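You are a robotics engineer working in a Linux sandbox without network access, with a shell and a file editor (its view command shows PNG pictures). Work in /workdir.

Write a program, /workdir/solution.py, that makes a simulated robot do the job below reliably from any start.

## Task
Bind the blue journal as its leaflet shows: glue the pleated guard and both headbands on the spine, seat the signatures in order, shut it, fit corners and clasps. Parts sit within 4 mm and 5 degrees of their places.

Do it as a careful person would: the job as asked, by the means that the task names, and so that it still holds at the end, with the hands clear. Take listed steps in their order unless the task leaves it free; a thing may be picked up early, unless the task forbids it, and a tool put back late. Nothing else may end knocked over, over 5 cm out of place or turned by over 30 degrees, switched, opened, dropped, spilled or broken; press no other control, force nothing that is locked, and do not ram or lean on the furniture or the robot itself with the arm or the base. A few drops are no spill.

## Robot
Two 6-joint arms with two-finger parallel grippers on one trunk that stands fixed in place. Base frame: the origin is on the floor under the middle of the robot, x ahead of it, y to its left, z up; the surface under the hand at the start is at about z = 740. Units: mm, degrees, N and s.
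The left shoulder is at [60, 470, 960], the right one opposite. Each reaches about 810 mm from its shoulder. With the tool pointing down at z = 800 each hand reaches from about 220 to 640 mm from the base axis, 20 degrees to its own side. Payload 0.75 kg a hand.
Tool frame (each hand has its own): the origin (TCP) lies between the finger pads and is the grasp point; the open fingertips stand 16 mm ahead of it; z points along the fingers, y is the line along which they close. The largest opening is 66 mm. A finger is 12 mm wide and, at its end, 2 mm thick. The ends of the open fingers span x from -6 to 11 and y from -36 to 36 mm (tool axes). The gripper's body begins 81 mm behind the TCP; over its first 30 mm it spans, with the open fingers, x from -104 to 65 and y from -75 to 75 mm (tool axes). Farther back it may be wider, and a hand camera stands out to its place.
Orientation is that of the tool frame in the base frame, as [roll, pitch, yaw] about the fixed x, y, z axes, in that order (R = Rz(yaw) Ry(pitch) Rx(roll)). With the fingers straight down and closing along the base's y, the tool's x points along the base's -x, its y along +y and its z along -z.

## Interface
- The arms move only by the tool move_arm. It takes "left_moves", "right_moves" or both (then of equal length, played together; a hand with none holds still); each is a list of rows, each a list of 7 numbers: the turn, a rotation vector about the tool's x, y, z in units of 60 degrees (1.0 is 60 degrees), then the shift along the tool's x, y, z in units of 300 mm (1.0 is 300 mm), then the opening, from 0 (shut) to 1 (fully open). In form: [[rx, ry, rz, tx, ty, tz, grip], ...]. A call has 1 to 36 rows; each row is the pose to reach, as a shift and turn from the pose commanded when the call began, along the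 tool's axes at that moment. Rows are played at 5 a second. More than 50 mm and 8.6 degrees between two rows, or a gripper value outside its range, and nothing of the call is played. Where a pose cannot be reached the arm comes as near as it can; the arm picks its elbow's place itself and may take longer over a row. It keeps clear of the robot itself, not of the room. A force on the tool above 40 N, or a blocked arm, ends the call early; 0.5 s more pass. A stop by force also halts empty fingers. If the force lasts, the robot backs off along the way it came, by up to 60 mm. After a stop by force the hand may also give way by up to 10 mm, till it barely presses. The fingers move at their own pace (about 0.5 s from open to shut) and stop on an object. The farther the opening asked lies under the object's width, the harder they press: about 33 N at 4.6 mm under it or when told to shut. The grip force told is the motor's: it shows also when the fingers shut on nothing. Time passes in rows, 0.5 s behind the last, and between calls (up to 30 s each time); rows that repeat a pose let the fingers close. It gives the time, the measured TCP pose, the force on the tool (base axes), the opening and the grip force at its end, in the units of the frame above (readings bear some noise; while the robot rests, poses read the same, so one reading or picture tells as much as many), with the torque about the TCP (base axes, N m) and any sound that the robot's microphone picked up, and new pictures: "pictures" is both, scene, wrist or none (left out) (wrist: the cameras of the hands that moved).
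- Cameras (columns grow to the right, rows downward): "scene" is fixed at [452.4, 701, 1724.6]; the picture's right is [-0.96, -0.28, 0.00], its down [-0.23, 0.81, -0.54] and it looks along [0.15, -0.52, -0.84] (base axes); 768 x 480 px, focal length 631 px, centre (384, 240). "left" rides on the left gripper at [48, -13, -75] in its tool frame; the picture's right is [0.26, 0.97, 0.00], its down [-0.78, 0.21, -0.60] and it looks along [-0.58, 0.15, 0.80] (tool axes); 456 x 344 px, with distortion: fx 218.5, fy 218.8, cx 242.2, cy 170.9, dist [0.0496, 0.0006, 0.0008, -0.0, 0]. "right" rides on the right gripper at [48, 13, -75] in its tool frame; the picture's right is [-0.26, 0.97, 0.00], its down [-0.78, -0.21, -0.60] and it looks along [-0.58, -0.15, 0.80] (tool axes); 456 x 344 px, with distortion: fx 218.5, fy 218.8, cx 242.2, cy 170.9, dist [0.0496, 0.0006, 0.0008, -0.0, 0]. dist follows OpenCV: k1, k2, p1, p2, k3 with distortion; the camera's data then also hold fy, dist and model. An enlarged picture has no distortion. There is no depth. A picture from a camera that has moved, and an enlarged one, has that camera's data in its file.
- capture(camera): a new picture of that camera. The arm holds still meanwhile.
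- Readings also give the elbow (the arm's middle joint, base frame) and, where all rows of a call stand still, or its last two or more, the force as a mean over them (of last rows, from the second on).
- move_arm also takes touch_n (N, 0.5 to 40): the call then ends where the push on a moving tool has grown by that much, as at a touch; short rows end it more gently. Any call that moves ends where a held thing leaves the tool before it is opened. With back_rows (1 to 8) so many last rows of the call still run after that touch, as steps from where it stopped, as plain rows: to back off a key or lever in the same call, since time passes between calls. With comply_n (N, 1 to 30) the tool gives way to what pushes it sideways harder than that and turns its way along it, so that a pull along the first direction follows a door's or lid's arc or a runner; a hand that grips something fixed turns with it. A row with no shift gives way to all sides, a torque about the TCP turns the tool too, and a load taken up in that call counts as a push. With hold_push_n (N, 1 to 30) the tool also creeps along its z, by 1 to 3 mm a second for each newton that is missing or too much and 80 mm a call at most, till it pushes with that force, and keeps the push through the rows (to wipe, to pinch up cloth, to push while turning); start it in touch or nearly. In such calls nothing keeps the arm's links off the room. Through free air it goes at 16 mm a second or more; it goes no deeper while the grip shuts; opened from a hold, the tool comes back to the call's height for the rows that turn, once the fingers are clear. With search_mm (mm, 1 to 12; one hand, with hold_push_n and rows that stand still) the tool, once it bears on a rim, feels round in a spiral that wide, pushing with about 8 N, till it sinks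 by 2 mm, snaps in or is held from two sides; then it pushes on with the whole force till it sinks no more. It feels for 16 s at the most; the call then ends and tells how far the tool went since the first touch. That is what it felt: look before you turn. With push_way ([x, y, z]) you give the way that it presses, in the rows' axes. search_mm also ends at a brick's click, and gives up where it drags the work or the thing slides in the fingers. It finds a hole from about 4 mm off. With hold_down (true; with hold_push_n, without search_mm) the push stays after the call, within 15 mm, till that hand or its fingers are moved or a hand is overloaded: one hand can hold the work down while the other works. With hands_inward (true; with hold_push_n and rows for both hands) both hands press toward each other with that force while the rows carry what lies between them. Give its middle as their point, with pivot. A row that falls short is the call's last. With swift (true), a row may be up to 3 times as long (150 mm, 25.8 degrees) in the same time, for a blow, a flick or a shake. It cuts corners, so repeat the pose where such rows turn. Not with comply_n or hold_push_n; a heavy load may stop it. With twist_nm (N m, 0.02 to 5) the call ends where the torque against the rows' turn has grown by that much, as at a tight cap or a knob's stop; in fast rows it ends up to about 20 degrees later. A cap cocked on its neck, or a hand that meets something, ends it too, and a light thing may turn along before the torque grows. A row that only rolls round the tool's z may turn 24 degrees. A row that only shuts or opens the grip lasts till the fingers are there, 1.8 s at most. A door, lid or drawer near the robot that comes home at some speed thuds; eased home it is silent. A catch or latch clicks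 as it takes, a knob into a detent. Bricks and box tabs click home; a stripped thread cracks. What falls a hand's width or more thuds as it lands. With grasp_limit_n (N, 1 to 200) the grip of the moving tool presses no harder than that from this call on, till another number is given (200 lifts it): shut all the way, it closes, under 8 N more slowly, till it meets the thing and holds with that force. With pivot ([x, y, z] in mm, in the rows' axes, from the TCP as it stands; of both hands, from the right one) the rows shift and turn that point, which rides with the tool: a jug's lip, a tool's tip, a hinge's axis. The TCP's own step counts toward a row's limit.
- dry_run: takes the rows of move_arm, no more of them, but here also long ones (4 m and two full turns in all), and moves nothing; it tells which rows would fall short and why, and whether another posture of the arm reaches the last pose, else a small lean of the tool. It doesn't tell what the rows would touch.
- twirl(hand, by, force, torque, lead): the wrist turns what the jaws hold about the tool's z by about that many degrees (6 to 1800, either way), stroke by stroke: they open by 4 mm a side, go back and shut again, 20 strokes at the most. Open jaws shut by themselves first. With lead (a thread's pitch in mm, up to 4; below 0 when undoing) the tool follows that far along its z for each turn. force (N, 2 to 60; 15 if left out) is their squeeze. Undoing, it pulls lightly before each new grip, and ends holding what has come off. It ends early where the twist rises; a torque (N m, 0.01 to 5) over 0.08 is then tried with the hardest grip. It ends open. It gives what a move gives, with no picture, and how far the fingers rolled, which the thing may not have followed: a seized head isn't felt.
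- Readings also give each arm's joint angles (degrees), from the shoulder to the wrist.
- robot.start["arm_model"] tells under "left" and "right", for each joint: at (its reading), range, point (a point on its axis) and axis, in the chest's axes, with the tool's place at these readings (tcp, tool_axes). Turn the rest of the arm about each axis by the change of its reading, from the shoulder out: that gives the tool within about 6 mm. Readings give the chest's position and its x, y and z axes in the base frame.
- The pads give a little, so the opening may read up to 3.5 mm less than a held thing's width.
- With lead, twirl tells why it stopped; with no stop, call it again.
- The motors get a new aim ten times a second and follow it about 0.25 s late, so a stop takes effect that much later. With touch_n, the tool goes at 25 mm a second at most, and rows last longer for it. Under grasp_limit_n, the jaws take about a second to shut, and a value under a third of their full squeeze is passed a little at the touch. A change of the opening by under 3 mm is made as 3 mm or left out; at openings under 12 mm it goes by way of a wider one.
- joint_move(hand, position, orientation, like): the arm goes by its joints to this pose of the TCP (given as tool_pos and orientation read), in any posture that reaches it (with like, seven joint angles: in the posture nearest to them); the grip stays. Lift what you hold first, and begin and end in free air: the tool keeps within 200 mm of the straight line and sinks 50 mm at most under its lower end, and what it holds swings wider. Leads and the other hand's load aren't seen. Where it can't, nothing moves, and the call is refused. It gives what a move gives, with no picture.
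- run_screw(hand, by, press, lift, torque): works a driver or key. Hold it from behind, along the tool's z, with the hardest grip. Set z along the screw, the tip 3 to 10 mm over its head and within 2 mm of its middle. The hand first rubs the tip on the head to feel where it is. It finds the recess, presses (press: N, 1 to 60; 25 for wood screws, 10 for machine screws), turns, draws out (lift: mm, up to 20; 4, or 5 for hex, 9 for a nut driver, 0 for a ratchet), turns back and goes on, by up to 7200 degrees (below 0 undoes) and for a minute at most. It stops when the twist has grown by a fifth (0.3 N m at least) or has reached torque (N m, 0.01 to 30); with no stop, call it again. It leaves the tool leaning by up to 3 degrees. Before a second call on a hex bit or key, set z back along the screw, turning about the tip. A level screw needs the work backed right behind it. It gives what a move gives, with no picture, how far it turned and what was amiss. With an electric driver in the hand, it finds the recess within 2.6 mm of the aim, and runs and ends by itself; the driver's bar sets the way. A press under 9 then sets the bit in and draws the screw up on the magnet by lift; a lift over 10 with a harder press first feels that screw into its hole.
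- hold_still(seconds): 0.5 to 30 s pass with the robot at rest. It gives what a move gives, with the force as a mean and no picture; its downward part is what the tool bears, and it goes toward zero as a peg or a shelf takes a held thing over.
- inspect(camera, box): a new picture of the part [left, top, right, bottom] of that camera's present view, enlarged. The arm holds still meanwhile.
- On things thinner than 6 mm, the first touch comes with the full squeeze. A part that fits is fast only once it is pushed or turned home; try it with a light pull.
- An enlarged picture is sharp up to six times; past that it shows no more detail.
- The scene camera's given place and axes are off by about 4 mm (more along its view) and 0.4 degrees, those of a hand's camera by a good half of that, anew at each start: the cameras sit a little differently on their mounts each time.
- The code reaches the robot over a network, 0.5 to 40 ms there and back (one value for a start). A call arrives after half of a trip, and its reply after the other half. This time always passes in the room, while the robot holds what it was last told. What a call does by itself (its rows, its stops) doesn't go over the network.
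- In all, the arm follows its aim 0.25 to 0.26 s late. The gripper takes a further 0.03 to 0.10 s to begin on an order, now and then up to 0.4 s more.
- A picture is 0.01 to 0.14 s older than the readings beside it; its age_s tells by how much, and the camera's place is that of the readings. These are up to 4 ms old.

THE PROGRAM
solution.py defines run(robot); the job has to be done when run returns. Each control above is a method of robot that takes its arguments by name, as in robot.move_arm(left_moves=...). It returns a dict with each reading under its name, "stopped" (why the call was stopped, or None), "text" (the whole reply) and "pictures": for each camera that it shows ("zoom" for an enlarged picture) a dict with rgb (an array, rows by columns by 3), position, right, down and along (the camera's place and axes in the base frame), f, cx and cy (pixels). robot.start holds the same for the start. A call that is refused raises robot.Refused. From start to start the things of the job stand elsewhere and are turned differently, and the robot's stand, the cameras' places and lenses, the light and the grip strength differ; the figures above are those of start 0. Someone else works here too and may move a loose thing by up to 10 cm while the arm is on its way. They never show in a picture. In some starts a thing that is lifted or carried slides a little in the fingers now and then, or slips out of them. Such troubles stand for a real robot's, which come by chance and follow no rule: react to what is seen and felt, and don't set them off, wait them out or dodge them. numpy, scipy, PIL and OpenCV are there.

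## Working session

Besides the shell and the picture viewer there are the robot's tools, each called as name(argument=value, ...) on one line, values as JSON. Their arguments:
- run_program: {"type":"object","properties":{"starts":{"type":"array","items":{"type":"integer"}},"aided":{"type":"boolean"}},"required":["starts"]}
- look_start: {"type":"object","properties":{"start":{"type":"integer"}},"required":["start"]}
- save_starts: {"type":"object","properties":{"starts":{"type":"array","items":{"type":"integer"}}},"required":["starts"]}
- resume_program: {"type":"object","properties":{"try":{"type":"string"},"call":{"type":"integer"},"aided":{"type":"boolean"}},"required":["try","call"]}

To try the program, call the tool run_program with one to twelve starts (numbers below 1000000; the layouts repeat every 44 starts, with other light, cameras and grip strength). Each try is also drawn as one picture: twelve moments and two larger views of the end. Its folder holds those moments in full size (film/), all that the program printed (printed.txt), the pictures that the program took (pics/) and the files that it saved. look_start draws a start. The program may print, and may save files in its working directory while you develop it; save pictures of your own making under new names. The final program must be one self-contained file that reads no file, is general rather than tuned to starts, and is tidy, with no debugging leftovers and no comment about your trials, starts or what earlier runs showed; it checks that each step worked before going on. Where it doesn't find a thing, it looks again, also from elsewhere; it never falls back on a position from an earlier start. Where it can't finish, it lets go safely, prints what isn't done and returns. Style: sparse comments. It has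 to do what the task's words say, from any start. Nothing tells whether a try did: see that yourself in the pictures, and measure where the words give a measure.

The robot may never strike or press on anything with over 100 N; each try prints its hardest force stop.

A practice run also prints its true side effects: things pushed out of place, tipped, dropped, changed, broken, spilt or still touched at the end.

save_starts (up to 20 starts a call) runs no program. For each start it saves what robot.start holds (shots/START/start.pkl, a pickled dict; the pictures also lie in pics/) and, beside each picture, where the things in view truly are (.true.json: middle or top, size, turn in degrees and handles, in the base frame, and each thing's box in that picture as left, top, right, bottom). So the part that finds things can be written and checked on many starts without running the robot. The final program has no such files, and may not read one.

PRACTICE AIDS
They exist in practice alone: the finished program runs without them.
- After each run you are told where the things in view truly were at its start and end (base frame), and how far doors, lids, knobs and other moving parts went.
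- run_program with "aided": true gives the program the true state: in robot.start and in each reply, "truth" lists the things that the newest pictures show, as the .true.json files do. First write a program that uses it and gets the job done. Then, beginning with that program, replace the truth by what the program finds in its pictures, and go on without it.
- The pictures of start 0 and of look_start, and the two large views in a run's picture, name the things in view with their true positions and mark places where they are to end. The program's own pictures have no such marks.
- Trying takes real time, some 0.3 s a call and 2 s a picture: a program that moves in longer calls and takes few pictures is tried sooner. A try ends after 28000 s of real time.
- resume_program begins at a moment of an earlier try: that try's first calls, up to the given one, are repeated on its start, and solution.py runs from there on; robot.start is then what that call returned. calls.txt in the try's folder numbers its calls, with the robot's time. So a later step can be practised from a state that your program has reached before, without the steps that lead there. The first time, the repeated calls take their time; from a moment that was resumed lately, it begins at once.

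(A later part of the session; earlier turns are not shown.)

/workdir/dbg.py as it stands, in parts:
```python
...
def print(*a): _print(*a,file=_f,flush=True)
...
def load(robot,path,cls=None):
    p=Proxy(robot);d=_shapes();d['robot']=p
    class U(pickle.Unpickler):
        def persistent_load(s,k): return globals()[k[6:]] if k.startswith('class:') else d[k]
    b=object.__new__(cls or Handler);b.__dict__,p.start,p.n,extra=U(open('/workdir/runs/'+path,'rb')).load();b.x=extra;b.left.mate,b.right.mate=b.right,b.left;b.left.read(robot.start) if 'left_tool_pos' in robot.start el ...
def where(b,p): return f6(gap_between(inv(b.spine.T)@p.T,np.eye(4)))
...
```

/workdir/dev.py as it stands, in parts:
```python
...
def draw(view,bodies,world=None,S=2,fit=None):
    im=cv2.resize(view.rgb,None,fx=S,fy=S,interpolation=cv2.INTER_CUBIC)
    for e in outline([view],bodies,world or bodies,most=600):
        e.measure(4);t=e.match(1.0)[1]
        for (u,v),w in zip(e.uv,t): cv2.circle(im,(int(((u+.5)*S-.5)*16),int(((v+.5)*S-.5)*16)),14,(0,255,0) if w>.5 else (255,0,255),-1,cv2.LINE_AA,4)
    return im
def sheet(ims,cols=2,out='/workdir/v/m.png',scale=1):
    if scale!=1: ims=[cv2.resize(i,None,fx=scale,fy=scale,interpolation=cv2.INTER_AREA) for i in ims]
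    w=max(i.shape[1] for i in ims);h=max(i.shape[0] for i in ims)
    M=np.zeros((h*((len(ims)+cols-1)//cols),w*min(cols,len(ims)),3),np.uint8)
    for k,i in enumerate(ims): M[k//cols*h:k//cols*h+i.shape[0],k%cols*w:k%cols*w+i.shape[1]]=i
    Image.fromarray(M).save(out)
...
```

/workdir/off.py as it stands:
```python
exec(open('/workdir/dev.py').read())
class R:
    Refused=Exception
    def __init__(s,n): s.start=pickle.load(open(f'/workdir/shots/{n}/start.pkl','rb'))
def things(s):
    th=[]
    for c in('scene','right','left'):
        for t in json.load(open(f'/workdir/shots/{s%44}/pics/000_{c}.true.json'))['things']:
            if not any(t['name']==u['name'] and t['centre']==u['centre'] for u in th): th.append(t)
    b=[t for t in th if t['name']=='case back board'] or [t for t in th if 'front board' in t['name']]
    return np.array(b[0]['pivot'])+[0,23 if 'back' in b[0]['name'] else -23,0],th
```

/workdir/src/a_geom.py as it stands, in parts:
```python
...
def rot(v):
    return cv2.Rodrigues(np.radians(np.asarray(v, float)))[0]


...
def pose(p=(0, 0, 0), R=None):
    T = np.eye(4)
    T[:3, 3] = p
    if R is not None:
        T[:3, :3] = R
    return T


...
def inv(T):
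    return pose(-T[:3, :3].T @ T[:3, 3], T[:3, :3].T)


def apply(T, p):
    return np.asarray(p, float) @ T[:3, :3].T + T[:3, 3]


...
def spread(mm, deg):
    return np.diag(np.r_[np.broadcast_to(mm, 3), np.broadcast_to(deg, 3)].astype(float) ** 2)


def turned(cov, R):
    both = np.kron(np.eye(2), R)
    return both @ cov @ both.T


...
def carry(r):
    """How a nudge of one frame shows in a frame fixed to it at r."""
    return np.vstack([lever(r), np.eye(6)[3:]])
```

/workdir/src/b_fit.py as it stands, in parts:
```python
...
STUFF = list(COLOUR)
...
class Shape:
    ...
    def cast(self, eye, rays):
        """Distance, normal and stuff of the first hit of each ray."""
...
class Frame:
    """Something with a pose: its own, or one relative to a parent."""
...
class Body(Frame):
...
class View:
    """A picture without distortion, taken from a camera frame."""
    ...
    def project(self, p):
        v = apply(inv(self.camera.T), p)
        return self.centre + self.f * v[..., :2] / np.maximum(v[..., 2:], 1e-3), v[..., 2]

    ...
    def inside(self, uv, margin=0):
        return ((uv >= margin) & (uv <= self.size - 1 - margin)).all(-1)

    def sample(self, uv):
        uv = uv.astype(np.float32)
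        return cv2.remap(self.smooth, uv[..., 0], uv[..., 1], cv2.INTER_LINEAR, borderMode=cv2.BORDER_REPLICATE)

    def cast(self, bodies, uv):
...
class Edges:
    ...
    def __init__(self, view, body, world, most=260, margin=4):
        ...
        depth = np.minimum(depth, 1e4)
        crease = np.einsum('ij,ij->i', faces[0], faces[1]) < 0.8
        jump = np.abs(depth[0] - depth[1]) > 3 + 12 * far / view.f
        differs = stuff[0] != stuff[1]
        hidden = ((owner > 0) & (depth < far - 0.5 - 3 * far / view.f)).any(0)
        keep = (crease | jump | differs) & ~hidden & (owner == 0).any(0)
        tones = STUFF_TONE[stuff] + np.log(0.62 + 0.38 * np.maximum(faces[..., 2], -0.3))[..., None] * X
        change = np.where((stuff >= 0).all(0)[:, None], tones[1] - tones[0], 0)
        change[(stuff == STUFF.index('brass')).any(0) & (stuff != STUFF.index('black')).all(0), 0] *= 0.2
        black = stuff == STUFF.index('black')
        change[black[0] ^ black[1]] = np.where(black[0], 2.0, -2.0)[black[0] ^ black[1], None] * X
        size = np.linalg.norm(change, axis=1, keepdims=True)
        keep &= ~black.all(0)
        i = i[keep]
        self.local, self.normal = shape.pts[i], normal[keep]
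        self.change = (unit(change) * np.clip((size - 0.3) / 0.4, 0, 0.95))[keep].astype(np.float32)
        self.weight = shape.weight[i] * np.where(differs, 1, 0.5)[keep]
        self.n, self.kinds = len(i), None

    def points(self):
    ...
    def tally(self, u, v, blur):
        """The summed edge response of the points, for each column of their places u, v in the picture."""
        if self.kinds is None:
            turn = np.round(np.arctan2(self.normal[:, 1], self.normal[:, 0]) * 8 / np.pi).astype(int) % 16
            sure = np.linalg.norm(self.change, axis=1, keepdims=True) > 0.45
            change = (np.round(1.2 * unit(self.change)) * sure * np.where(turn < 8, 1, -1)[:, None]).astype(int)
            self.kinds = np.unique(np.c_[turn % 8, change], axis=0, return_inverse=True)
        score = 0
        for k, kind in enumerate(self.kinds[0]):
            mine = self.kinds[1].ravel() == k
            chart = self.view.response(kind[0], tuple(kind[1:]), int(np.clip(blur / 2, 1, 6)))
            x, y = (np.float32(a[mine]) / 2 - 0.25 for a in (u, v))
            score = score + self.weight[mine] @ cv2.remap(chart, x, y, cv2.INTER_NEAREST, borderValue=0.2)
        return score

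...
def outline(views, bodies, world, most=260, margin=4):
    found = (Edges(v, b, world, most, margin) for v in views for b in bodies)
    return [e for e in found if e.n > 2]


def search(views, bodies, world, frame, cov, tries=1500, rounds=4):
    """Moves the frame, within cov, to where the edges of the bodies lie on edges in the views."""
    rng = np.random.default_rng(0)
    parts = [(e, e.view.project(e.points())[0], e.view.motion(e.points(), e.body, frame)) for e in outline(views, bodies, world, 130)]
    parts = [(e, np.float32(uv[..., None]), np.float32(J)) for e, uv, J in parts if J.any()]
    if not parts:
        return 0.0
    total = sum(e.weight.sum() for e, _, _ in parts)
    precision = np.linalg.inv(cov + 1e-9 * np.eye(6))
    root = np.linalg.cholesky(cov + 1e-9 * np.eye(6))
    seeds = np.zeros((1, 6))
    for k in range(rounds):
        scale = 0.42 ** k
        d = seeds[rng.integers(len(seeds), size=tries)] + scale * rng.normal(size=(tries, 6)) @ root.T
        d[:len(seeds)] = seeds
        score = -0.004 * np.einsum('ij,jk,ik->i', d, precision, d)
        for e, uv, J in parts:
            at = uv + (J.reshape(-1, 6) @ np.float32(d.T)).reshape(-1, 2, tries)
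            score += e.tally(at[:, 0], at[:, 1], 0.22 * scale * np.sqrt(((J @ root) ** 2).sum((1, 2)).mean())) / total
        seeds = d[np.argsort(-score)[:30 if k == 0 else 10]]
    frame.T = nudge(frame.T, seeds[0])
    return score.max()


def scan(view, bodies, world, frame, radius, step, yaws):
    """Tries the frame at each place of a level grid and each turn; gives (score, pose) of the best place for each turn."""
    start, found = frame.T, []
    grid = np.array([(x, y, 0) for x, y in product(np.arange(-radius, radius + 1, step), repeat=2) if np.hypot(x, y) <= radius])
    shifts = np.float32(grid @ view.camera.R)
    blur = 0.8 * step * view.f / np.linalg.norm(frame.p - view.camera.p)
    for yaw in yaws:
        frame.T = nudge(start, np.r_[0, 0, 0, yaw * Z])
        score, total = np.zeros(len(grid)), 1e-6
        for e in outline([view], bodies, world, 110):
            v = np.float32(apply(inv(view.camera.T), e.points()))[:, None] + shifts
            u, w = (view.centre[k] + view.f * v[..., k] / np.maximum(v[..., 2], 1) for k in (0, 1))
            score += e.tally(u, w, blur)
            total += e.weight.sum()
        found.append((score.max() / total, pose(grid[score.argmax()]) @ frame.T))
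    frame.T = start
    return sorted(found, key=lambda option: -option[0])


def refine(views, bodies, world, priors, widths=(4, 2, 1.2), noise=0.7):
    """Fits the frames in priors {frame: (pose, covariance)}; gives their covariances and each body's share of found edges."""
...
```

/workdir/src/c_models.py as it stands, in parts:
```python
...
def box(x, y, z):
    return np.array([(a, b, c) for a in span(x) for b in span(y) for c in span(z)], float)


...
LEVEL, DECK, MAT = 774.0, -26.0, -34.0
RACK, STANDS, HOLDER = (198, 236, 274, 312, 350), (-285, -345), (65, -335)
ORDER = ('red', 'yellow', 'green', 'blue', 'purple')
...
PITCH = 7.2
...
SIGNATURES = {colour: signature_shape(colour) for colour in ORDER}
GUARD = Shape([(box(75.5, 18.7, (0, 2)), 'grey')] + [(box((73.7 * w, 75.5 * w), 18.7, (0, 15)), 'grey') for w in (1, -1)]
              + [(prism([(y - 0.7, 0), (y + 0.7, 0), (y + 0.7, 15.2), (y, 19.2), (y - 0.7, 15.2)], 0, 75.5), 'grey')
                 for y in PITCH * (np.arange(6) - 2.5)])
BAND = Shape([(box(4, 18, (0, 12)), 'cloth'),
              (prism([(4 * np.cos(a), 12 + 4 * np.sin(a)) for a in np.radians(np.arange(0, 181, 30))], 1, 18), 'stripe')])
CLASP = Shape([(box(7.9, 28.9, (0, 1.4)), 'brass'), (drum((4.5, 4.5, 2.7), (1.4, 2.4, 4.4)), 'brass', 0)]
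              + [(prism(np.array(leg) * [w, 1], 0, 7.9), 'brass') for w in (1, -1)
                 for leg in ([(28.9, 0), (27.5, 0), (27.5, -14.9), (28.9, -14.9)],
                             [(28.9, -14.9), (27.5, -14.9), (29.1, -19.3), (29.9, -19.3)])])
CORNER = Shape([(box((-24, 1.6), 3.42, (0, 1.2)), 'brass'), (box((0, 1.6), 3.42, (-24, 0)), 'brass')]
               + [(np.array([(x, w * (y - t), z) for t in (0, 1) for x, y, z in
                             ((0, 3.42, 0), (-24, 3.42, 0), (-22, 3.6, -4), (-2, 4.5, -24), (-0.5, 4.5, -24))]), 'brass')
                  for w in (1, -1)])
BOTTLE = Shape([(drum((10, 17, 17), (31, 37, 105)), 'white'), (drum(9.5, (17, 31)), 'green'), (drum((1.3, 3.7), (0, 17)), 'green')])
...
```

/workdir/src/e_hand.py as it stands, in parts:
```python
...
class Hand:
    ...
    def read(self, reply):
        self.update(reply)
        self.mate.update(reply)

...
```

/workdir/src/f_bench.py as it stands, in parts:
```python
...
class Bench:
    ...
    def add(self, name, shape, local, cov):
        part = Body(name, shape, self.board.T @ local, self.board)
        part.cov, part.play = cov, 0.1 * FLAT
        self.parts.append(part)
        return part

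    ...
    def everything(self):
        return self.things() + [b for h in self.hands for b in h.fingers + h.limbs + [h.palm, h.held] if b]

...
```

View /workdir/v/m.png

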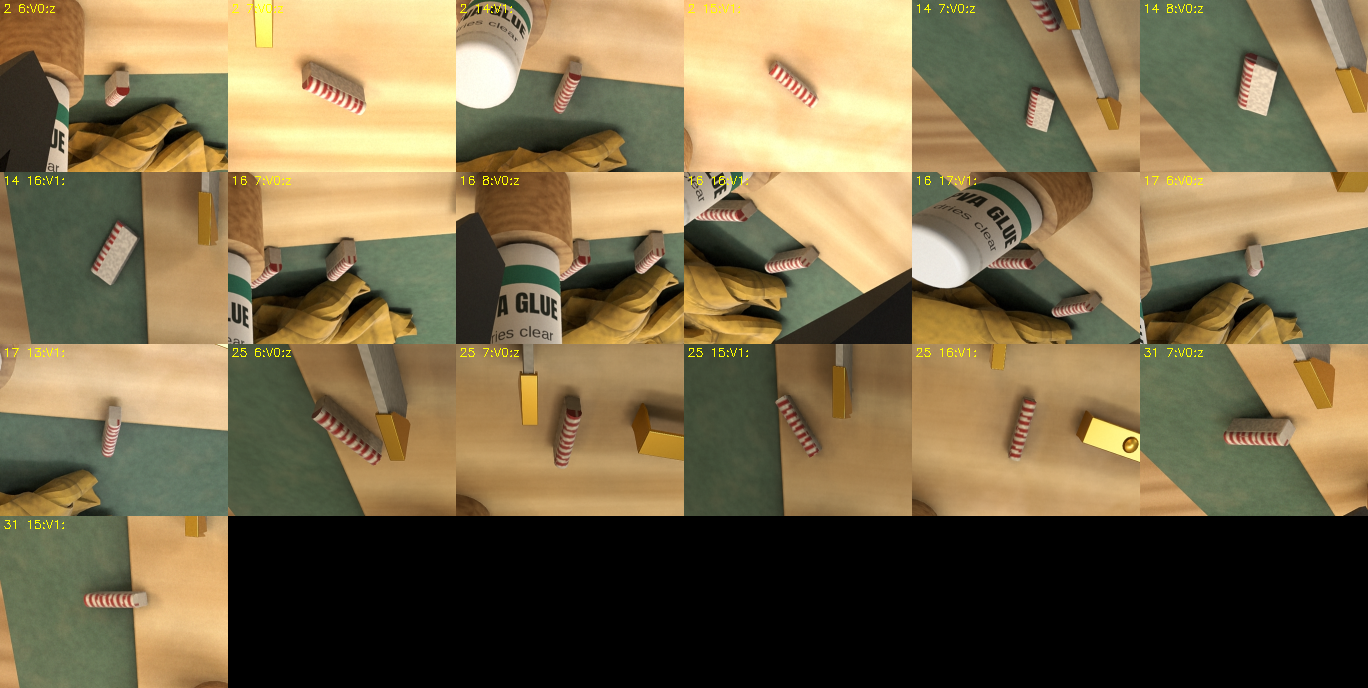

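```bash
cd /workdir && cat > t28.py <<'E'
exec(open('/workdir/dev.py').read())
ims=[]
for s in map(int,sys.argv[1:]):
    L=pickle.load(open(f'runs/032_start{s}/log.pkl','rb'))
    for l in L:
        if re.search('V1:look',l['name']) if (re:=__import__('re')) else 0:
            rgb=l['pic']['rgb'][:220];lg=np.log(cv2.GaussianBlur(rgb.astype(np.float32),(0,0),1)+14);r,g,b=lg.transpose(2,0,1)
            m=r+b-2*g;y=g-b
            f=lambda a,lo,hi:cv2.applyColorMap(np.uint8(np.clip((a-lo)/(hi-lo),0,1)*255),cv2.COLORMAP_JET)[...,::-1]
            ims+=[rgb,f(m,-.5,.5),f(y,-.2,1.2)]
sheet(ims,3)
E
python3 t28.py 2 16 17 25 31
```

```text
(no output)
```

View /workdir/v/m.png

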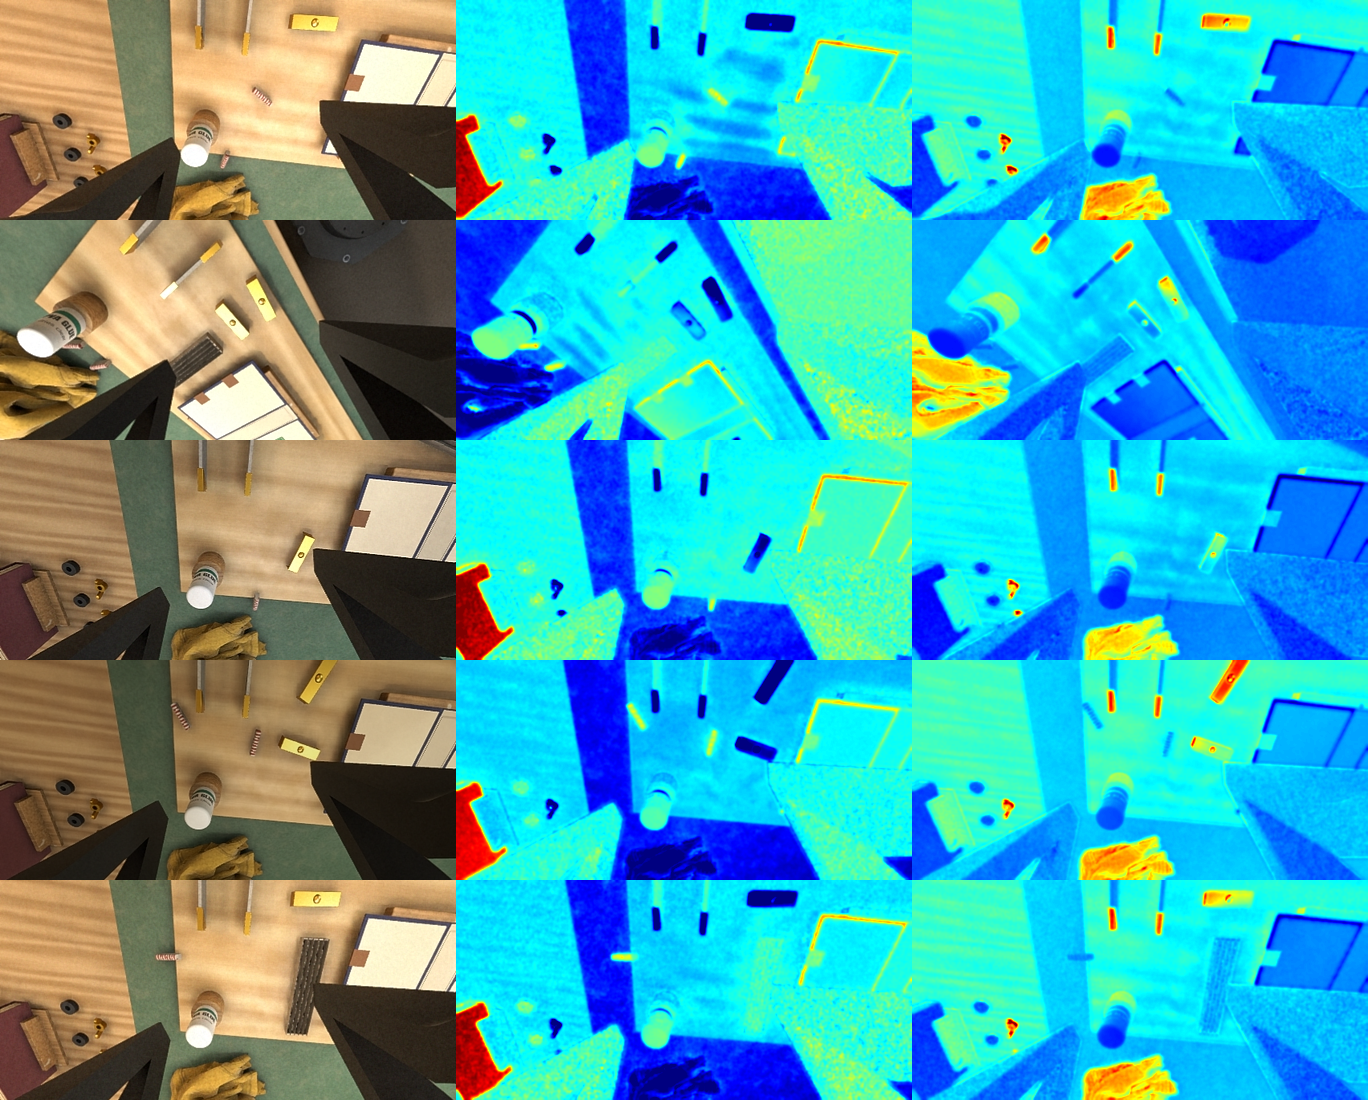

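```bash
cd /workdir && git init -q 2>/dev/null; cp -r src src_ctx5 && git mv -k src/g_grasp.py src/h_grasp.py 2>/dev/null; [ -f src/g_grasp.py ] && mv src/g_grasp.py src/h_grasp.py; rm -rf .git
cat > src/g_find.py <<'E'


# ---------------------------------------------------------------- finding the loose parts

UPRIGHT, ON_SIDE = np.eye(3), rot(90 * Y)
FACES = {GUARD: [(UPRIGHT, 180)], BAND: [(UPRIGHT, 180), (ON_SIDE, 360)], CLASP: [(UPRIGHT, 180), (ON_SIDE, 360)]}
TILTS = np.array([rot((a, b, 0)) for a, b in product(range(-30, 31, 3), repeat=2) if np.hypot(a, b) <= 30])
BARE = [STUFF.index(name) for name in ('wood', 'mat', 'block', 'cream', 'lining')]


def on_deck(p, margin=0):
    return (np.abs(p[..., 0] + 20) < 142 - margin) & (np.abs(p[..., 1]) < 390 - margin)


class Finder(Bench):
    def ground(self, p):
        """The height of what lies under points (board frame)."""
        case = apply(inv(self.board.T), np.vstack([c.corners for c in self.covers]))
        on_case = ((p[..., :2] > case.min(0)[:2]) & (p[..., :2] < case.max(0)[:2])).all(-1)
        return np.where(on_case, 0, np.where(on_deck(p), DECK, MAT))

    def resting(self, shape, spot, R):
        """How a part lies with its middle over the spot: flat, or tipped over an edge (board frame)."""
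        under = (shape.probes - shape.middle) @ R.T
        under = under[under[:, 2] < under[:, 2].min() + 3]
        under, spot = under[::len(under) // 150 + 1], spot * [1, 1, 0]
        tilts = TILTS if np.ptp(self.ground(under + spot)) else UPRIGHT[None]
        p = under @ tilts.transpose(0, 2, 1) + spot
        height = (self.ground(p) - p[..., 2]).max(1)
        R = tilts[height.argmin()] @ R
        return pose(spot + height.min() * Z - R @ shape.middle, R)

    def hints(self, view, shape):
        """Spots (board frame) where the view has the colours of that kind of part and nothing known stands."""
        x, y = np.meshgrid(np.arange(-230, 220, 3.0), np.arange(-470, 440, 3.0))
        chart = np.dstack([x, y, np.full_like(x, DECK + 8)])
        if 'bare' not in view.maps:
            uv, depth = view.project(apply(self.board.T, chart))
            seen, stuff = view.inside(uv, 1) & (depth > 20), np.full(x.shape, -1)
            stuff[seen] = view.cast(self.everything(), uv[seen])[2]
            colour = np.log(view.sample(uv) + 14)
            wood = stuff == STUFF.index('wood')
            view.maps['colour'] = colour - np.median(colour[wood], 0) if wood.any() else 0 * colour
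            view.maps['bare'] = cv2.erode(np.uint8(np.isin(stuff, BARE)), np.ones((3, 3), np.uint8))
        red, green, blue = view.maps['colour'].transpose(2, 0, 1)
        pink = red + blue - 2 * green
        cue, least, usual = {BAND: (np.minimum(pink - 0.14, red + 0.8), 4, 35),
                             CLASP: (np.minimum(-pink - 0.2, red + 0.25), 20, 130),
                             GUARD: (np.minimum(pink - 0.03, -red - 0.45), 120, 650)}[shape]
        _, _, stats, middles = cv2.connectedComponentsWithStats(np.uint8(cue > 0) * view.maps['bare'])
        blobs = [(abs(np.log(area / usual)), k) for k, area in enumerate(stats[:, 4]) if k and least <= area < 4 * usual]
        return [chart[0, 0] + 3 * np.r_[middles[k], 0] for _, k in sorted(blobs)[:5]]

    def identify(self, view, part, spot):
        """Lays the part where it fits the view best near the spot; gives how well that is."""
        world, shape = self.everything(), part.shape
        step, options = 1.2 + shape.radius / 40, []
        for face, turn in FACES[shape]:
            found = []
            for yaw in range(0, turn, 6 if shape is GUARD else 12):
                part.local = self.resting(shape, spot, rot(yaw * Z) @ face)
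                found += [(*scan(view, [part], world, part, 8 * step + shape.radius / 4, step, [0])[0], rot(yaw * Z) @ face)]
            options += sorted(found, key=lambda option: -option[0])[:3]
        best = 0, part.T, None
        for _, part.T, R in options:
            part.local = self.resting(shape, apply(part.local, shape.middle), R)
            edge = np.ptp(self.ground(apply(part.local, shape.probes) + box(3, 3, 0)[:, None]))
            reach = carry(part.p - part.middle)
            cov = reach @ (spread((2.5, 2.5, 1.5), 7) if edge else spread((2, 2, 0.05), (0.05, 0.05, 6))) @ reach.T
            prior = part.T, cov
            search([view], [part], world, part, cov)
            fit = refine([view], [part], world, {part: prior})
            share, length = fit.share()
            shown = length / sum(e.weight.sum() * e.spacing for e in outline([view], [part], [], margin=-1e4)) if length else 0
            score = share * min(shown / 0.6, 1)
            if score > best[0]:
                best = score, part.T, fit.cov[part] + 0.2 * cov
        score, part.T, cov = best
        if score:
            part.cov = turned(cov, self.board.R.T)
        return score
E
cat > t29.py <<'E'
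exec(open('/workdir/off.py').read())
def bench(s,l):
    b=Finder(R(s));b.board.T=l['board'];b.table.T=b.board.T;small=spread(.7,.7)
    b.corners=[b.add('corner',CORNER,pose([x,y,14],rot(a*Z)),small) for y in STANDS for x,a in((-140,180),(-50,0))]
    b.add('bottle',BOTTLE,pose([*HOLDER,DECK+12.3]),small)
    for k,y in zip(ORDER,(274,198,350,236,312)): b.add(k,SIGNATURES[k],pose([-10,y,DECK]),spread(3,3))
    for x,(n,T) in zip(b.everything(),l['world']):
        assert x.name==n
        if n in('finger','arm','palm'): x.T=T
    return b
if __name__=='__main__':
  ims=[]
  for s in map(int,sys.argv[1:]):
    L=pickle.load(open(f'runs/032_start{s}/log.pkl','rb'));c,th=things(s);B=L[0]['board']
    print(s,[(t['name'][:5],(np.array(t['centre'])-c)[:2].round().tolist(),round(t['yaw']),t.get('tilt')) for t in th if any(k in t['name'] for k in('guard','headband','clasp'))])
    for l in L:
        if 'look' in l['name'] and 'V0' in l['name'] or 'V1:look' in l['name']:
            l['board']=B;b=bench(s,l);v=View(l['pic'],Frame(l['cam']));t=time.time()
            print(' ',l['name'],*[n+str([h[:2].round().astype(int).tolist() for h in b.hints(v,sh)]) for n,sh in(('B',BAND),('C',CLASP),('G',GUARD))],round(time.time()-t,1))
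        if 'zoom' in l['name']:
            b=bench(s,l);v=View(l['pic'],Frame(l['cam']));sh=BAND if 'head' in l['name'] else CLASP if 'clasp' in l['name'] else GUARD
            p=Body('x',sh,parent=b.board);true=apply(inv(b.board.T),l['true']);t=time.time()
            if not v.inside(v.project(l['true'])[0]): continue
            sc=b.identify(v,p,true+[4,-4,0]);m=apply(p.local,sh.middle)
            print('    ',l['name'][:18],round(sc,2),m-true,'yaw',round(np.degrees(np.arctan2(p.local[1,1],p.local[0,1]))+180)%180,'tilt',round(np.degrees(np.arccos(min(p.local[2,2],1)))),round(time.time()-t,1))
            ims.append(cv2.resize(draw(v,[p],b.everything(),1),(280,211),interpolation=cv2.INTER_AREA))
  sheet(ims,5)
E
python3 t29.py 2 14 16
```

```text
2 [('pleat', [-166.0, -76.0], -177, 21), ('strip', [128.0, -297.0], 166, 22), ('strip', [8.0, -249.0], 59, 0), ('brass', [-95.0, -200.0], -86, 0), ('brass', [-145.0, -200.0], -95, 0)]
  1:V0:look B[[11, -249], [132, -297]] C[[204, -285], [-89, -178]] G[] 0.2
     6:V0:zoom striped  0.71 [-0.12 -0.38 -0.4 ] yaw 166 tilt 20 0.7
     7:V0:zoom striped  0.71 [-0.64 -0.5   0.  ] yaw 58 tilt 0 0.7
     8:V0:zoom brass cl 0.74 [ 0.12 -0.16 -0.15] yaw 94 tilt 0 0.9
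  9:V1:look B[[8, -250], [130, -297]] C[[-95, -196], [203, -304], [212, -251]] G[] 0.1
     14:V1:zoom striped 0.7 [-0.24 -0.4  -0.14] yaw 166 tilt 19 0.7
     15:V1:zoom striped 0.51 [-0.11 -0.3  -0.  ] yaw 59 tilt 0 0.7
     16:V1:zoom brass c 0.66 [-0.02 -0.15 -0.15] yaw 94 tilt 0 0.8
14 [('pleat', [25.0, -185.0], -88, 0), ('strip', [-120.0, -368.0], -174, 0), ('strip', [-33.0, -410.0], -33, 90), ('brass', [-95.0, -200.0], -86, 0), ('brass', [-145.0, -200.0], -95, 0)]
  1:V0:look B[[-46, -407], [-105, -368]] C[[196, -284], [-89, -185], [209, -251]] G[[23, -184]] 0.2
     6:V0:zoom pleated  0.82 [-0.11 -0.48  0.61] yaw 92 tilt 0 0.6
     8:V0:zoom striped  0.53 [-0.97  0.67  0.82] yaw 147 tilt 82 0.7
     9:V0:zoom brass cl 0.7 [-0.09 -0.17 -0.17] yaw 94 tilt 0 0.9
  10:V1:look B[[-38, -410]] C[[-95, -198], [202, -291]] G[[25, -185]] 0.1
     15:V1:zoom pleated 0.79 [-0.5  -0.95  0.6 ] yaw 92 tilt 0 0.6
     16:V1:zoom striped 0.72 [-0.3  -0.19 -0.64] yaw 147 tilt 82 0.6
     17:V1:zoom brass c 0.47 [-0.39 -0.14 -0.16] yaw 94 tilt 0 0.8
16 [('pleat', [25.0, -185.0], -88, 0), ('strip', [135.0, -271.0], -19, 16), ('strip', [136.0, -319.0], -31, 15), ('brass', [-95.0, -200.0], -86, 0), ('brass', [-145.0, -200.0], -95, 0)]
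  1:V0:look B[[141, -272], [137, -315]] C[[203, -284], [-90, -175], [212, -244]] G[[26, -184], [-34, -134]] 0.2
     6:V0:zoom pleated  0.81 [-0.66 -0.87  0.6 ] yaw 92 tilt 0 0.6
     7:V0:zoom striped  0.37 [18.31 -7.13 -4.  ] yaw 150 tilt 0 0.6
     8:V0:zoom striped  0.62 [11.16 -4.86 -4.  ] yaw 136 tilt 0 0.5
     9:V0:zoom brass cl 0.63 [-0.37 -0.47 -0.16] yaw 94 tilt 0 0.8
  10:V1:look B[[140, -272], [135, -317], [207, 284], [215, 263]] C[[200, -294], [-145, -199], [210, -250]] G[[-6, -184], [-219, -177], [-98, -60]] 0.3
     15:V1:zoom pleated 0.77 [-0.42 -0.57  0.6 ] yaw 92 tilt 0 0.5
     16:V1:zoom striped 0.69 [-0.96 -0.34  1.25] yaw 162 tilt 14 0.7
     17:V1:zoom striped 0.67 [ 7.38 -2.55 -4.  ] yaw 143 tilt 0 0.6
     18:V1:zoom brass c 0.36 [ 1.14 -0.58 -4.1 ] yaw 94 tilt 90 0.7
     19:V1:zoom brass c 0.45 [-8.45 -2.46 -4.32] yaw 90 tilt 92 0.7
```

```bash
cd /workdir && python3 t29.py 16 17 25 31 | grep -v '^16'| tail -n +12
```

```text
17 [('pleat', [-140.0, -48.0], 166, 0), ('strip', [-158.0, -316.0], -161, 0), ('strip', [125.0, -251.0], 180, 27), ('brass', [28.0, -193.0], 164, 0), ('brass', [-145.0, -200.0], -95, 0)]
  1:V0:look B[] C[[41, -187], [203, -284]] G[[-16, -135]] 0.2
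     6:V0:zoom striped  0.6 [-1.89 -1.13  0.38] yaw 0 tilt 25 0.7
     7:V0:zoom brass cl 0.87 [-0.09 -0.83 -0.15] yaw 164 tilt 0 0.7
  8:V1:look B[[130, -251]] C[[203, -304], [21, -187], [212, -252]] G[] 0.1
     13:V1:zoom striped 0.68 [ 2.35 -0.53 -0.56] yaw 0 tilt 34 0.7
     14:V1:zoom brass c 0.49 [-0.13 -0.33 -0.15] yaw 165 tilt 0 0.7
25 [('pleat', [-177.0, -38.0], 2, 13), ('strip', [-38.0, -375.0], -146, 0), ('strip', [-13.0, -265.0], -9, 0), ('brass', [-13.0, -198.0], -102, 0), ('brass', [-101.0, -196.0], 155, 0)]
  1:V0:look B[[-9, -265], [-34, -376]] C[[-1, -193], [-92, -191], [203, -285]] G[] 0.2
     6:V0:zoom striped  0.69 [ 0.64 -0.56 -0.58] yaw 35 tilt 3 0.8
     7:V0:zoom striped  0.63 [-0.45 -0.25  0.  ] yaw 171 tilt 0 0.7
     8:V0:zoom brass cl 0.9 [ 0.49 -0.14 -0.15] yaw 78 tilt 0 0.7
     9:V0:zoom brass cl 0.79 [ 0.17 -0.11 -0.16] yaw 155 tilt 0 0.8
  10:V1:look B[[-38, -376], [-13, -265]] C[[-12, -196], [-96, -195], [203, -293]] G[] 0.1
     15:V1:zoom striped 0.67 [ 0.03 -0.85 -0.52] yaw 35 tilt 2 0.8
     16:V1:zoom striped 0.53 [ 0.17 -0.61 -0.  ] yaw 171 tilt 0 0.7
     17:V1:zoom brass c 0.39 [ 0.55 -1.13 -4.1 ] yaw 77 tilt 90 0.7
     18:V1:zoom brass c 0.37 [ 1.29 -0.06 -4.1 ] yaw 155 tilt 90 0.8
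31 [('pleat', [25.0, -185.0], -88, 0), ('strip', [-172.0, -396.0], -50, 90), ('strip', [-6.0, -399.0], 98, 19), ('brass', [-95.0, -200.0], -86, 0), ('brass', [-145.0, -200.0], -95, 0)]
  1:V0:look B[[-5, -402]] C[[199, -285], [-89, -180]] G[[27, -182]] 0.2
     6:V0:zoom pleated  0.64 [0.08 6.77 0.61] yaw 92 tilt 0 0.6
     7:V0:zoom striped  0.7 [ 0.64 -0.24 -0.15] yaw 99 tilt 20 0.7
     8:V0:zoom brass cl 0.72 [ 0.26 -0.28 -0.15] yaw 94 tilt 0 0.8
  9:V1:look B[[-7, -401]] C[[-96, -198], [202, -293]] G[[24, -184]] 0.1
     14:V1:zoom pleated 0.68 [-0.5   5.02  0.59] yaw 92 tilt 0 0.5
     15:V1:zoom striped 0.72 [-0.02 -1.58 -0.32] yaw 99 tilt 27 0.8
     16:V1:zoom brass c 0.55 [-0.03 -0.2  -0.14] yaw 94 tilt 0 0.8
```

View /workdir/v/m.png

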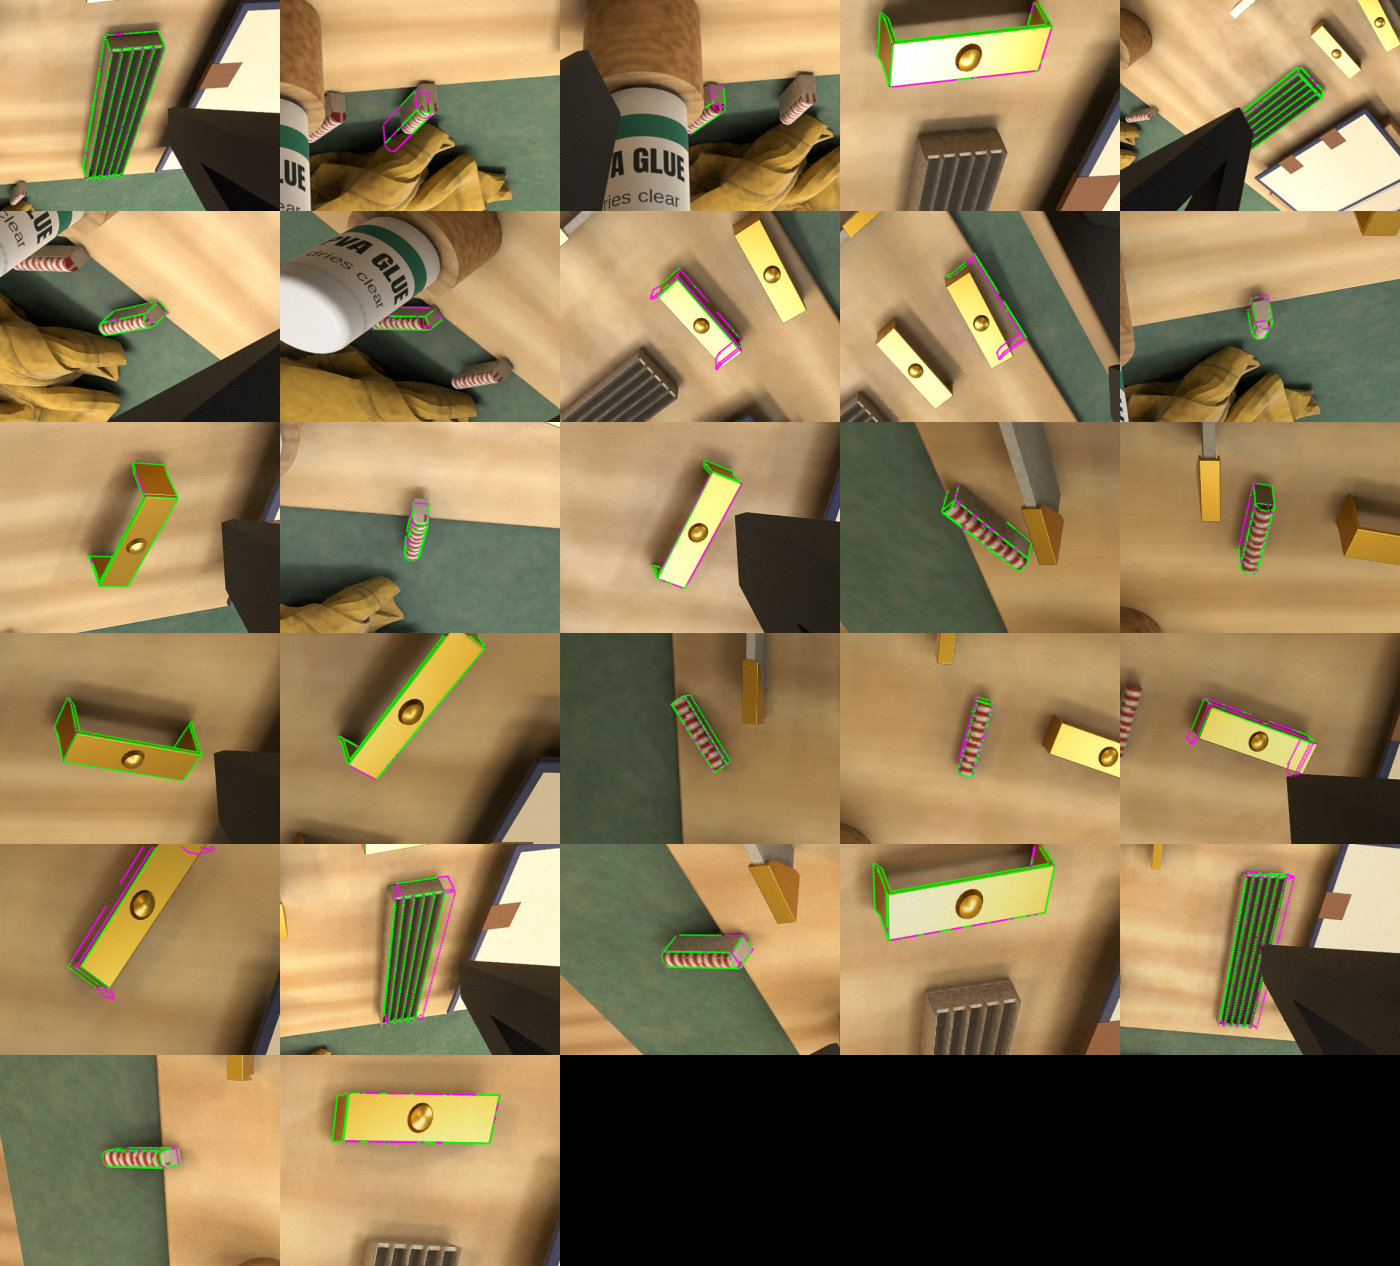

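```bash
cd /workdir && python3 - <<'E'
import re
p='src/b_fit.py';s=open(p).read()
s=s.replace("""        change[(stuff == STUFF.index('brass')).any(0) & (stuff != STUFF.index('black')).all(0), 0] *= 0.2
        black = stuff == STUFF.index('black')
""","""        black = stuff == STUFF.index('black')
        shiny = (stuff == STUFF.index('brass')).any(0) & ~black.any(0)
        change[shiny, 0] *= 0.2
""")
s=s.replace("""np.clip((size - 0.3) / 0.4, 0, 0.95))[keep]""","""np.clip((size - 0.3) / 0.4, 0, np.where(shiny, 0.5, 0.95)[:, None]))[keep]""")
s=s.replace("""        self.n, self.kinds = len(i), None
""","""        self.telling = self.weight * (0.3 + np.linalg.norm(self.change, axis=1))
        self.n, self.kinds = len(i), None
""")
s=s.replace("score = score + self.weight[mine] @","score = score + self.telling[mine] @")
s=s.replace("total = sum(e.weight.sum() for e, _, _ in parts)","total = sum(e.telling.sum() for e, _, _ in parts)")
s=s.replace("""            total += e.weight.sum()
        found""","""            total += e.telling.sum()
        found""")
open(p,'w').write(s)
p='src/g_find.py';s=open(p).read()
i=s.index("    def identify(")
s=s[:i]+'''    def guesses(self, view, part, spot):
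        """Ways for the part to lie near the spot that would look about as the view does."""
        world, shape, eye = self.everything(), part.shape, apply(inv(self.board.T), view.camera.p)
        step = 1.2 + shape.radius / 40
        for face, turn in FACES[shape]:
            found, half = [], np.ptp(shape.corners @ face[2]) / 2
            for R in (rot(yaw * Z) @ face for yaw in range(0, turn, 6 if shape is GUARD else 12)):
                part.local = self.resting(shape, spot, R)
                score, part.T = scan(view, [part], world, part, 8 * step + shape.radius / 4, step, [0])[0]
                found.append((score, apply(part.local, shape.middle) - eye, R))
            for _, ray, R in sorted(found, key=lambda option: -option[0])[:3]:
                for height in half + np.r_[MAT:DECK + 1:2, 0]:
                    local = self.resting(shape, eye + ray * (height - eye[2]) / ray[2], R)
                    if abs(apply(local, shape.middle)[2] - height) < 1.3:
                        yield local

    def near_edge(self, part):
        return np.ptp(self.ground(apply(part.local, part.shape.probes) + box(3, 3, 0)[:, None])) > 0

    def identify(self, views, part, spot):
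        """Lays the part where it fits the views best near the spot; gives how well that is."""
        world, best = self.everything(), (0, part.T, None)
        for part.local in [local for view in views for local in self.guesses(view, part, spot)]:
            reach = carry(part.p - part.middle)
            cov = spread((2.5, 2.5, 1.5), 7) if self.near_edge(part) else spread((2, 2, 0.05), (0.05, 0.05, 6))
            prior = part.T, reach @ cov @ reach.T
            search(views, [part], world, part, prior[1], 700)
            fit = refine(views, [part], world, {part: prior})
            share, shown = fit.share()
            whole = sum(e.weight.sum() * e.spacing for e in outline(views, [part], [], margin=-1e4))
            score = share * min(shown / (0.6 * whole + 1), 1)
            if score > best[0]:
                best = score, part.T, fit.cov[part] + 0.2 / len(views) ** 2 * prior[1]
        score, part.T, cov = best
        if score:
            part.cov = turned(cov, self.board.R.T)
        return score
'''
open(p,'w').write(s)
p='t29.py';s=open(p).read()
s=s.replace("if 'look' in l['name'] and 'V0' in l['name'] or 'V1:look' in l['name']:","if 0:")
s=s.replace("sc=b.identify(v,p,true+[4,-4,0])","sc=b.identify([v],p,true+[4,-4,0])")
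s=s.replace("""            ims.append""","""            key=(s,tuple(true.round()))
            if key in seen:
                t=time.time();sc=b.identify([seen[key],v],p,true+[4,-4,0]);m=apply(p.local,sh.middle)
                print('          both        ',round(sc,2),m-true,'yaw',round(np.degrees(np.arctan2(p.local[1,1],p.local[0,1]))+180)%180,'tilt',round(np.degrees(np.arccos(min(p.local[2,2],1)))),round(time.time()-t,1))
            seen[key]=v
            ims.append""").replace("  ims=[]","  ims=[];seen={}")
open(p,'w').write(s)
E
python3 t29.py 2 14 16 17 25 31 | awk '/^[0-9]/{print $1;next}{print}' | cut -c1-80
```

```text
2
     6:V0:zoom striped  0.71 [ 1.21 -0.42 -1.24] yaw 166 tilt 20 0.8
     7:V0:zoom striped  0.71 [-0.64 -0.5   0.  ] yaw 58 tilt 0 0.6
     8:V0:zoom brass cl 0.82 [ 0.05 -0.19 -0.16] yaw 94 tilt 0 0.8
     14:V1:zoom striped 0.7 [-0.44 -0.39  0.17] yaw 166 tilt 19 0.8
          both         0.7 [-0.2  -0.4  -0.32] yaw 166 tilt 20 1.7
     15:V1:zoom striped 0.51 [-0.1  -0.29 -0.  ] yaw 59 tilt 0 0.7
          both         0.59 [-0.33 -0.37 -0.06] yaw 58 tilt 0 1.5
     16:V1:zoom brass c 0.79 [-0.02 -0.22 -0.16] yaw 94 tilt 0 0.7
          both         0.8 [ 0.   -0.22 -0.15] yaw 94 tilt 0 1.9
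14
     6:V0:zoom pleated  0.82 [-0.11 -0.48  0.61] yaw 92 tilt 0 0.6
     8:V0:zoom striped  0.54 [-0.74  0.5   0.52] yaw 147 tilt 82 0.7
     9:V0:zoom brass cl 0.8 [-0.16 -0.21 -0.18] yaw 94 tilt 0 0.8
     15:V1:zoom pleated 0.79 [-0.5  -0.93  0.6 ] yaw 92 tilt 0 0.5
          both         0.8 [-0.35 -0.69  0.64] yaw 92 tilt 0 1.2
     16:V1:zoom striped 0.7 [-0.24 -0.26 -0.81] yaw 147 tilt 82 0.6
          both         0.6 [-0.38  0.13  0.06] yaw 147 tilt 82 1.4
     17:V1:zoom brass c 0.65 [-0.42 -0.17 -0.17] yaw 94 tilt 0 0.7
          both         0.75 [-0.27 -0.24 -0.11] yaw 94 tilt 0 2.0
16
     6:V0:zoom pleated  0.81 [-0.68 -0.87  0.6 ] yaw 92 tilt 0 0.6
     7:V0:zoom striped  0.38 [ 10.88 -21.02  -4.  ] yaw 94 tilt 0 0.7
     8:V0:zoom striped  0.6 [10.95 -4.71 -4.  ] yaw 136 tilt 0 0.6
     9:V0:zoom brass cl 0.79 [-0.5  -0.52 -0.18] yaw 94 tilt 0 0.8
     15:V1:zoom pleated 0.77 [-0.32 -0.6   0.6 ] yaw 92 tilt 0 0.5
          both         0.8 [-0.52 -0.8   0.59] yaw 92 tilt 0 1.2
     16:V1:zoom striped 0.7 [-1.94 -0.38  2.33] yaw 162 tilt 14 0.8
          both         0.67 [ 0.9  -0.37 -0.78] yaw 161 tilt 13 1.6
     17:V1:zoom striped 0.67 [ 7.35 -2.5  -4.  ] yaw 143 tilt 0 0.6
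          both         0.48 [ 9.35 -3.77 -3.98] yaw 141 tilt 0 1.4
     18:V1:zoom brass c 0.64 [ 0.24  0.06 -0.16] yaw 94 tilt 0 0.7
          both         0.64 [-0.37 -0.45 -0.23] yaw 94 tilt 0 1.9
     19:V1:zoom brass c 0.75 [ 0.02  0.48 -2.41] yaw 85 tilt 2 0.8
17
     6:V0:zoom striped  0.38 [-6.14 -1.09 -0.15] yaw 179 tilt 15 0.7
     7:V0:zoom brass cl 0.87 [-0.09 -0.83 -0.15] yaw 164 tilt 0 0.7
     13:V1:zoom striped 0.69 [ 1.52 -0.59  0.11] yaw 0 tilt 32 0.9
          both         0.63 [ 1.21 -0.58 -0.93] yaw 0 tilt 27 1.7
     14:V1:zoom brass c 0.64 [-0.1  -0.28 -0.15] yaw 165 tilt 0 0.7
          both         0.75 [-0.18 -0.7  -0.15] yaw 165 tilt 0 1.7
25
     6:V0:zoom striped  0.69 [ 0.64 -0.58 -0.59] yaw 35 tilt 3 0.8
     7:V0:zoom striped  0.63 [-0.45 -0.25  0.  ] yaw 171 tilt 0 0.7
     8:V0:zoom brass cl 0.9 [ 0.49 -0.14 -0.15] yaw 78 tilt 0 0.7
     9:V0:zoom brass cl 0.84 [ 0.13 -0.11 -0.17] yaw 155 tilt 0 0.7
     15:V1:zoom striped 0.68 [ 0.03 -0.83 -0.45] yaw 35 tilt 1 0.8
          both         0.67 [ 0.36 -0.57 -0.42] yaw 35 tilt 2 1.7
     16:V1:zoom striped 0.53 [ 0.17 -0.61 -0.  ] yaw 171 tilt 0 0.7
          both         0.56 [ 0.11 -0.37 -0.01] yaw 171 tilt 0 1.5
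     17:V1:zoom brass c 0.65 [ 0.37 -0.29 -0.16] yaw 78 tilt 0 0.7
          both         0.77 [ 0.42 -0.18 -0.13] yaw 78 tilt 0 1.7
     18:V1:zoom brass c 0.59 [-0.04 -0.3  -0.16] yaw 155 tilt 0 0.7
          both         0.71 [ 0.06 -0.17 -0.14] yaw 155 tilt 0 1.7
31
     6:V0:zoom pleated  0.64 [0.09 6.76 0.61] yaw 92 tilt 0 0.5
     7:V0:zoom striped  0.71 [-0.68  0.3   1.26] yaw 101 tilt 22 0.9
     8:V0:zoom brass cl 0.82 [ 0.25 -0.34 -0.16] yaw 94 tilt 0 0.7
     14:V1:zoom pleated 0.68 [2.41 5.16 0.59] yaw 92 tilt 0 0.5
          both         0.59 [-1.09 -2.85  0.58] yaw 93 tilt 0 1.1
     15:V1:zoom striped 0.72 [-0.02 -1.58 -0.31] yaw 99 tilt 27 0.8
          both         0.68 [-0.32  0.2   0.43] yaw 98 tilt 19 1.8
     16:V1:zoom brass c 0.7 [-0.02 -0.26 -0.16] yaw 94 tilt 0 0.7
          both         0.8 [ 0.06 -0.36 -0.06] yaw 94 tilt 0 1.7
```

```bash
cd /workdir && python3 - <<'E'
p='src/g_find.py';s=open(p).read()
s=s.replace("""                        yield local
""","""                        yield from (local @ pose(k * PITCH * Y) for k in ((0, 1, -1) if shape is GUARD else (0,)))
""")
open(p,'w').write(s)
E
python3 t29.py 31 | grep -A1 pleated | cut -c1-80; cat t26.py | head -30; grep -il "side eff" runs/010*/* 2>/dev/null; ls runs/010*; ls runs | tail -5
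```

```text
     6:V0:zoom pleated  0.64 [0.07 6.77 0.61] yaw 92 tilt 0 0.8
     7:V0:zoom striped  0.71 [-0.68  0.3   1.26] yaw 101 tilt 22 0.9
--
     14:V1:zoom pleated 0.68 [2.41 5.16 0.59] yaw 92 tilt 0 0.9
          both         0.59 [-0.17  5.83  0.64] yaw 92 tilt 0 2.2
exec(open('off.py').read())
for n in range(32):
    r=R(n);b=Bench(r);c,_=things(n);v=View(r.start['pictures']['scene'],b.scene);t=time.process_time()
    for y in STANDS:
        for x,a in((-140,180),(-50,0)): b.add('corner',CORNER,pose([x,y,14],rot(a*Z)),0*FLAT)
    b.add('bottle',BOTTLE,pose([*HOLDER,DECK+12.3]),0*FLAT)
    W=b.everything();B=b.things([b.table])
    f=scan(v,B,[w for w in W if w in b.things()],b.board,240,7,(-12,-6,0,6,12));b.board.T=f[0][1]
    search([v],B,W,b.board,spread((5,5,.01),(.01,.01,2)));fit=refine([v],B,W,{b.board:(b.board.T,spread((9,9,.01),(.01,.01,3))),b.scene:(b.scene.T,spread(4,.4))})
    print(n,round(f[0][0],2),round(f[1][0],2),(b.board.p-c)[:2].round(),round(heading(b.board.T),1),round(fit.share()[0],2),round(time.process_time()-t,1),end=' | ' if n%3<2 else '\n')
calls.txt
film
film.png
log.pkl
pics
printed.txt
solution.py
032_start2
032_start25
032_start28
032_start31
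032_start4
```

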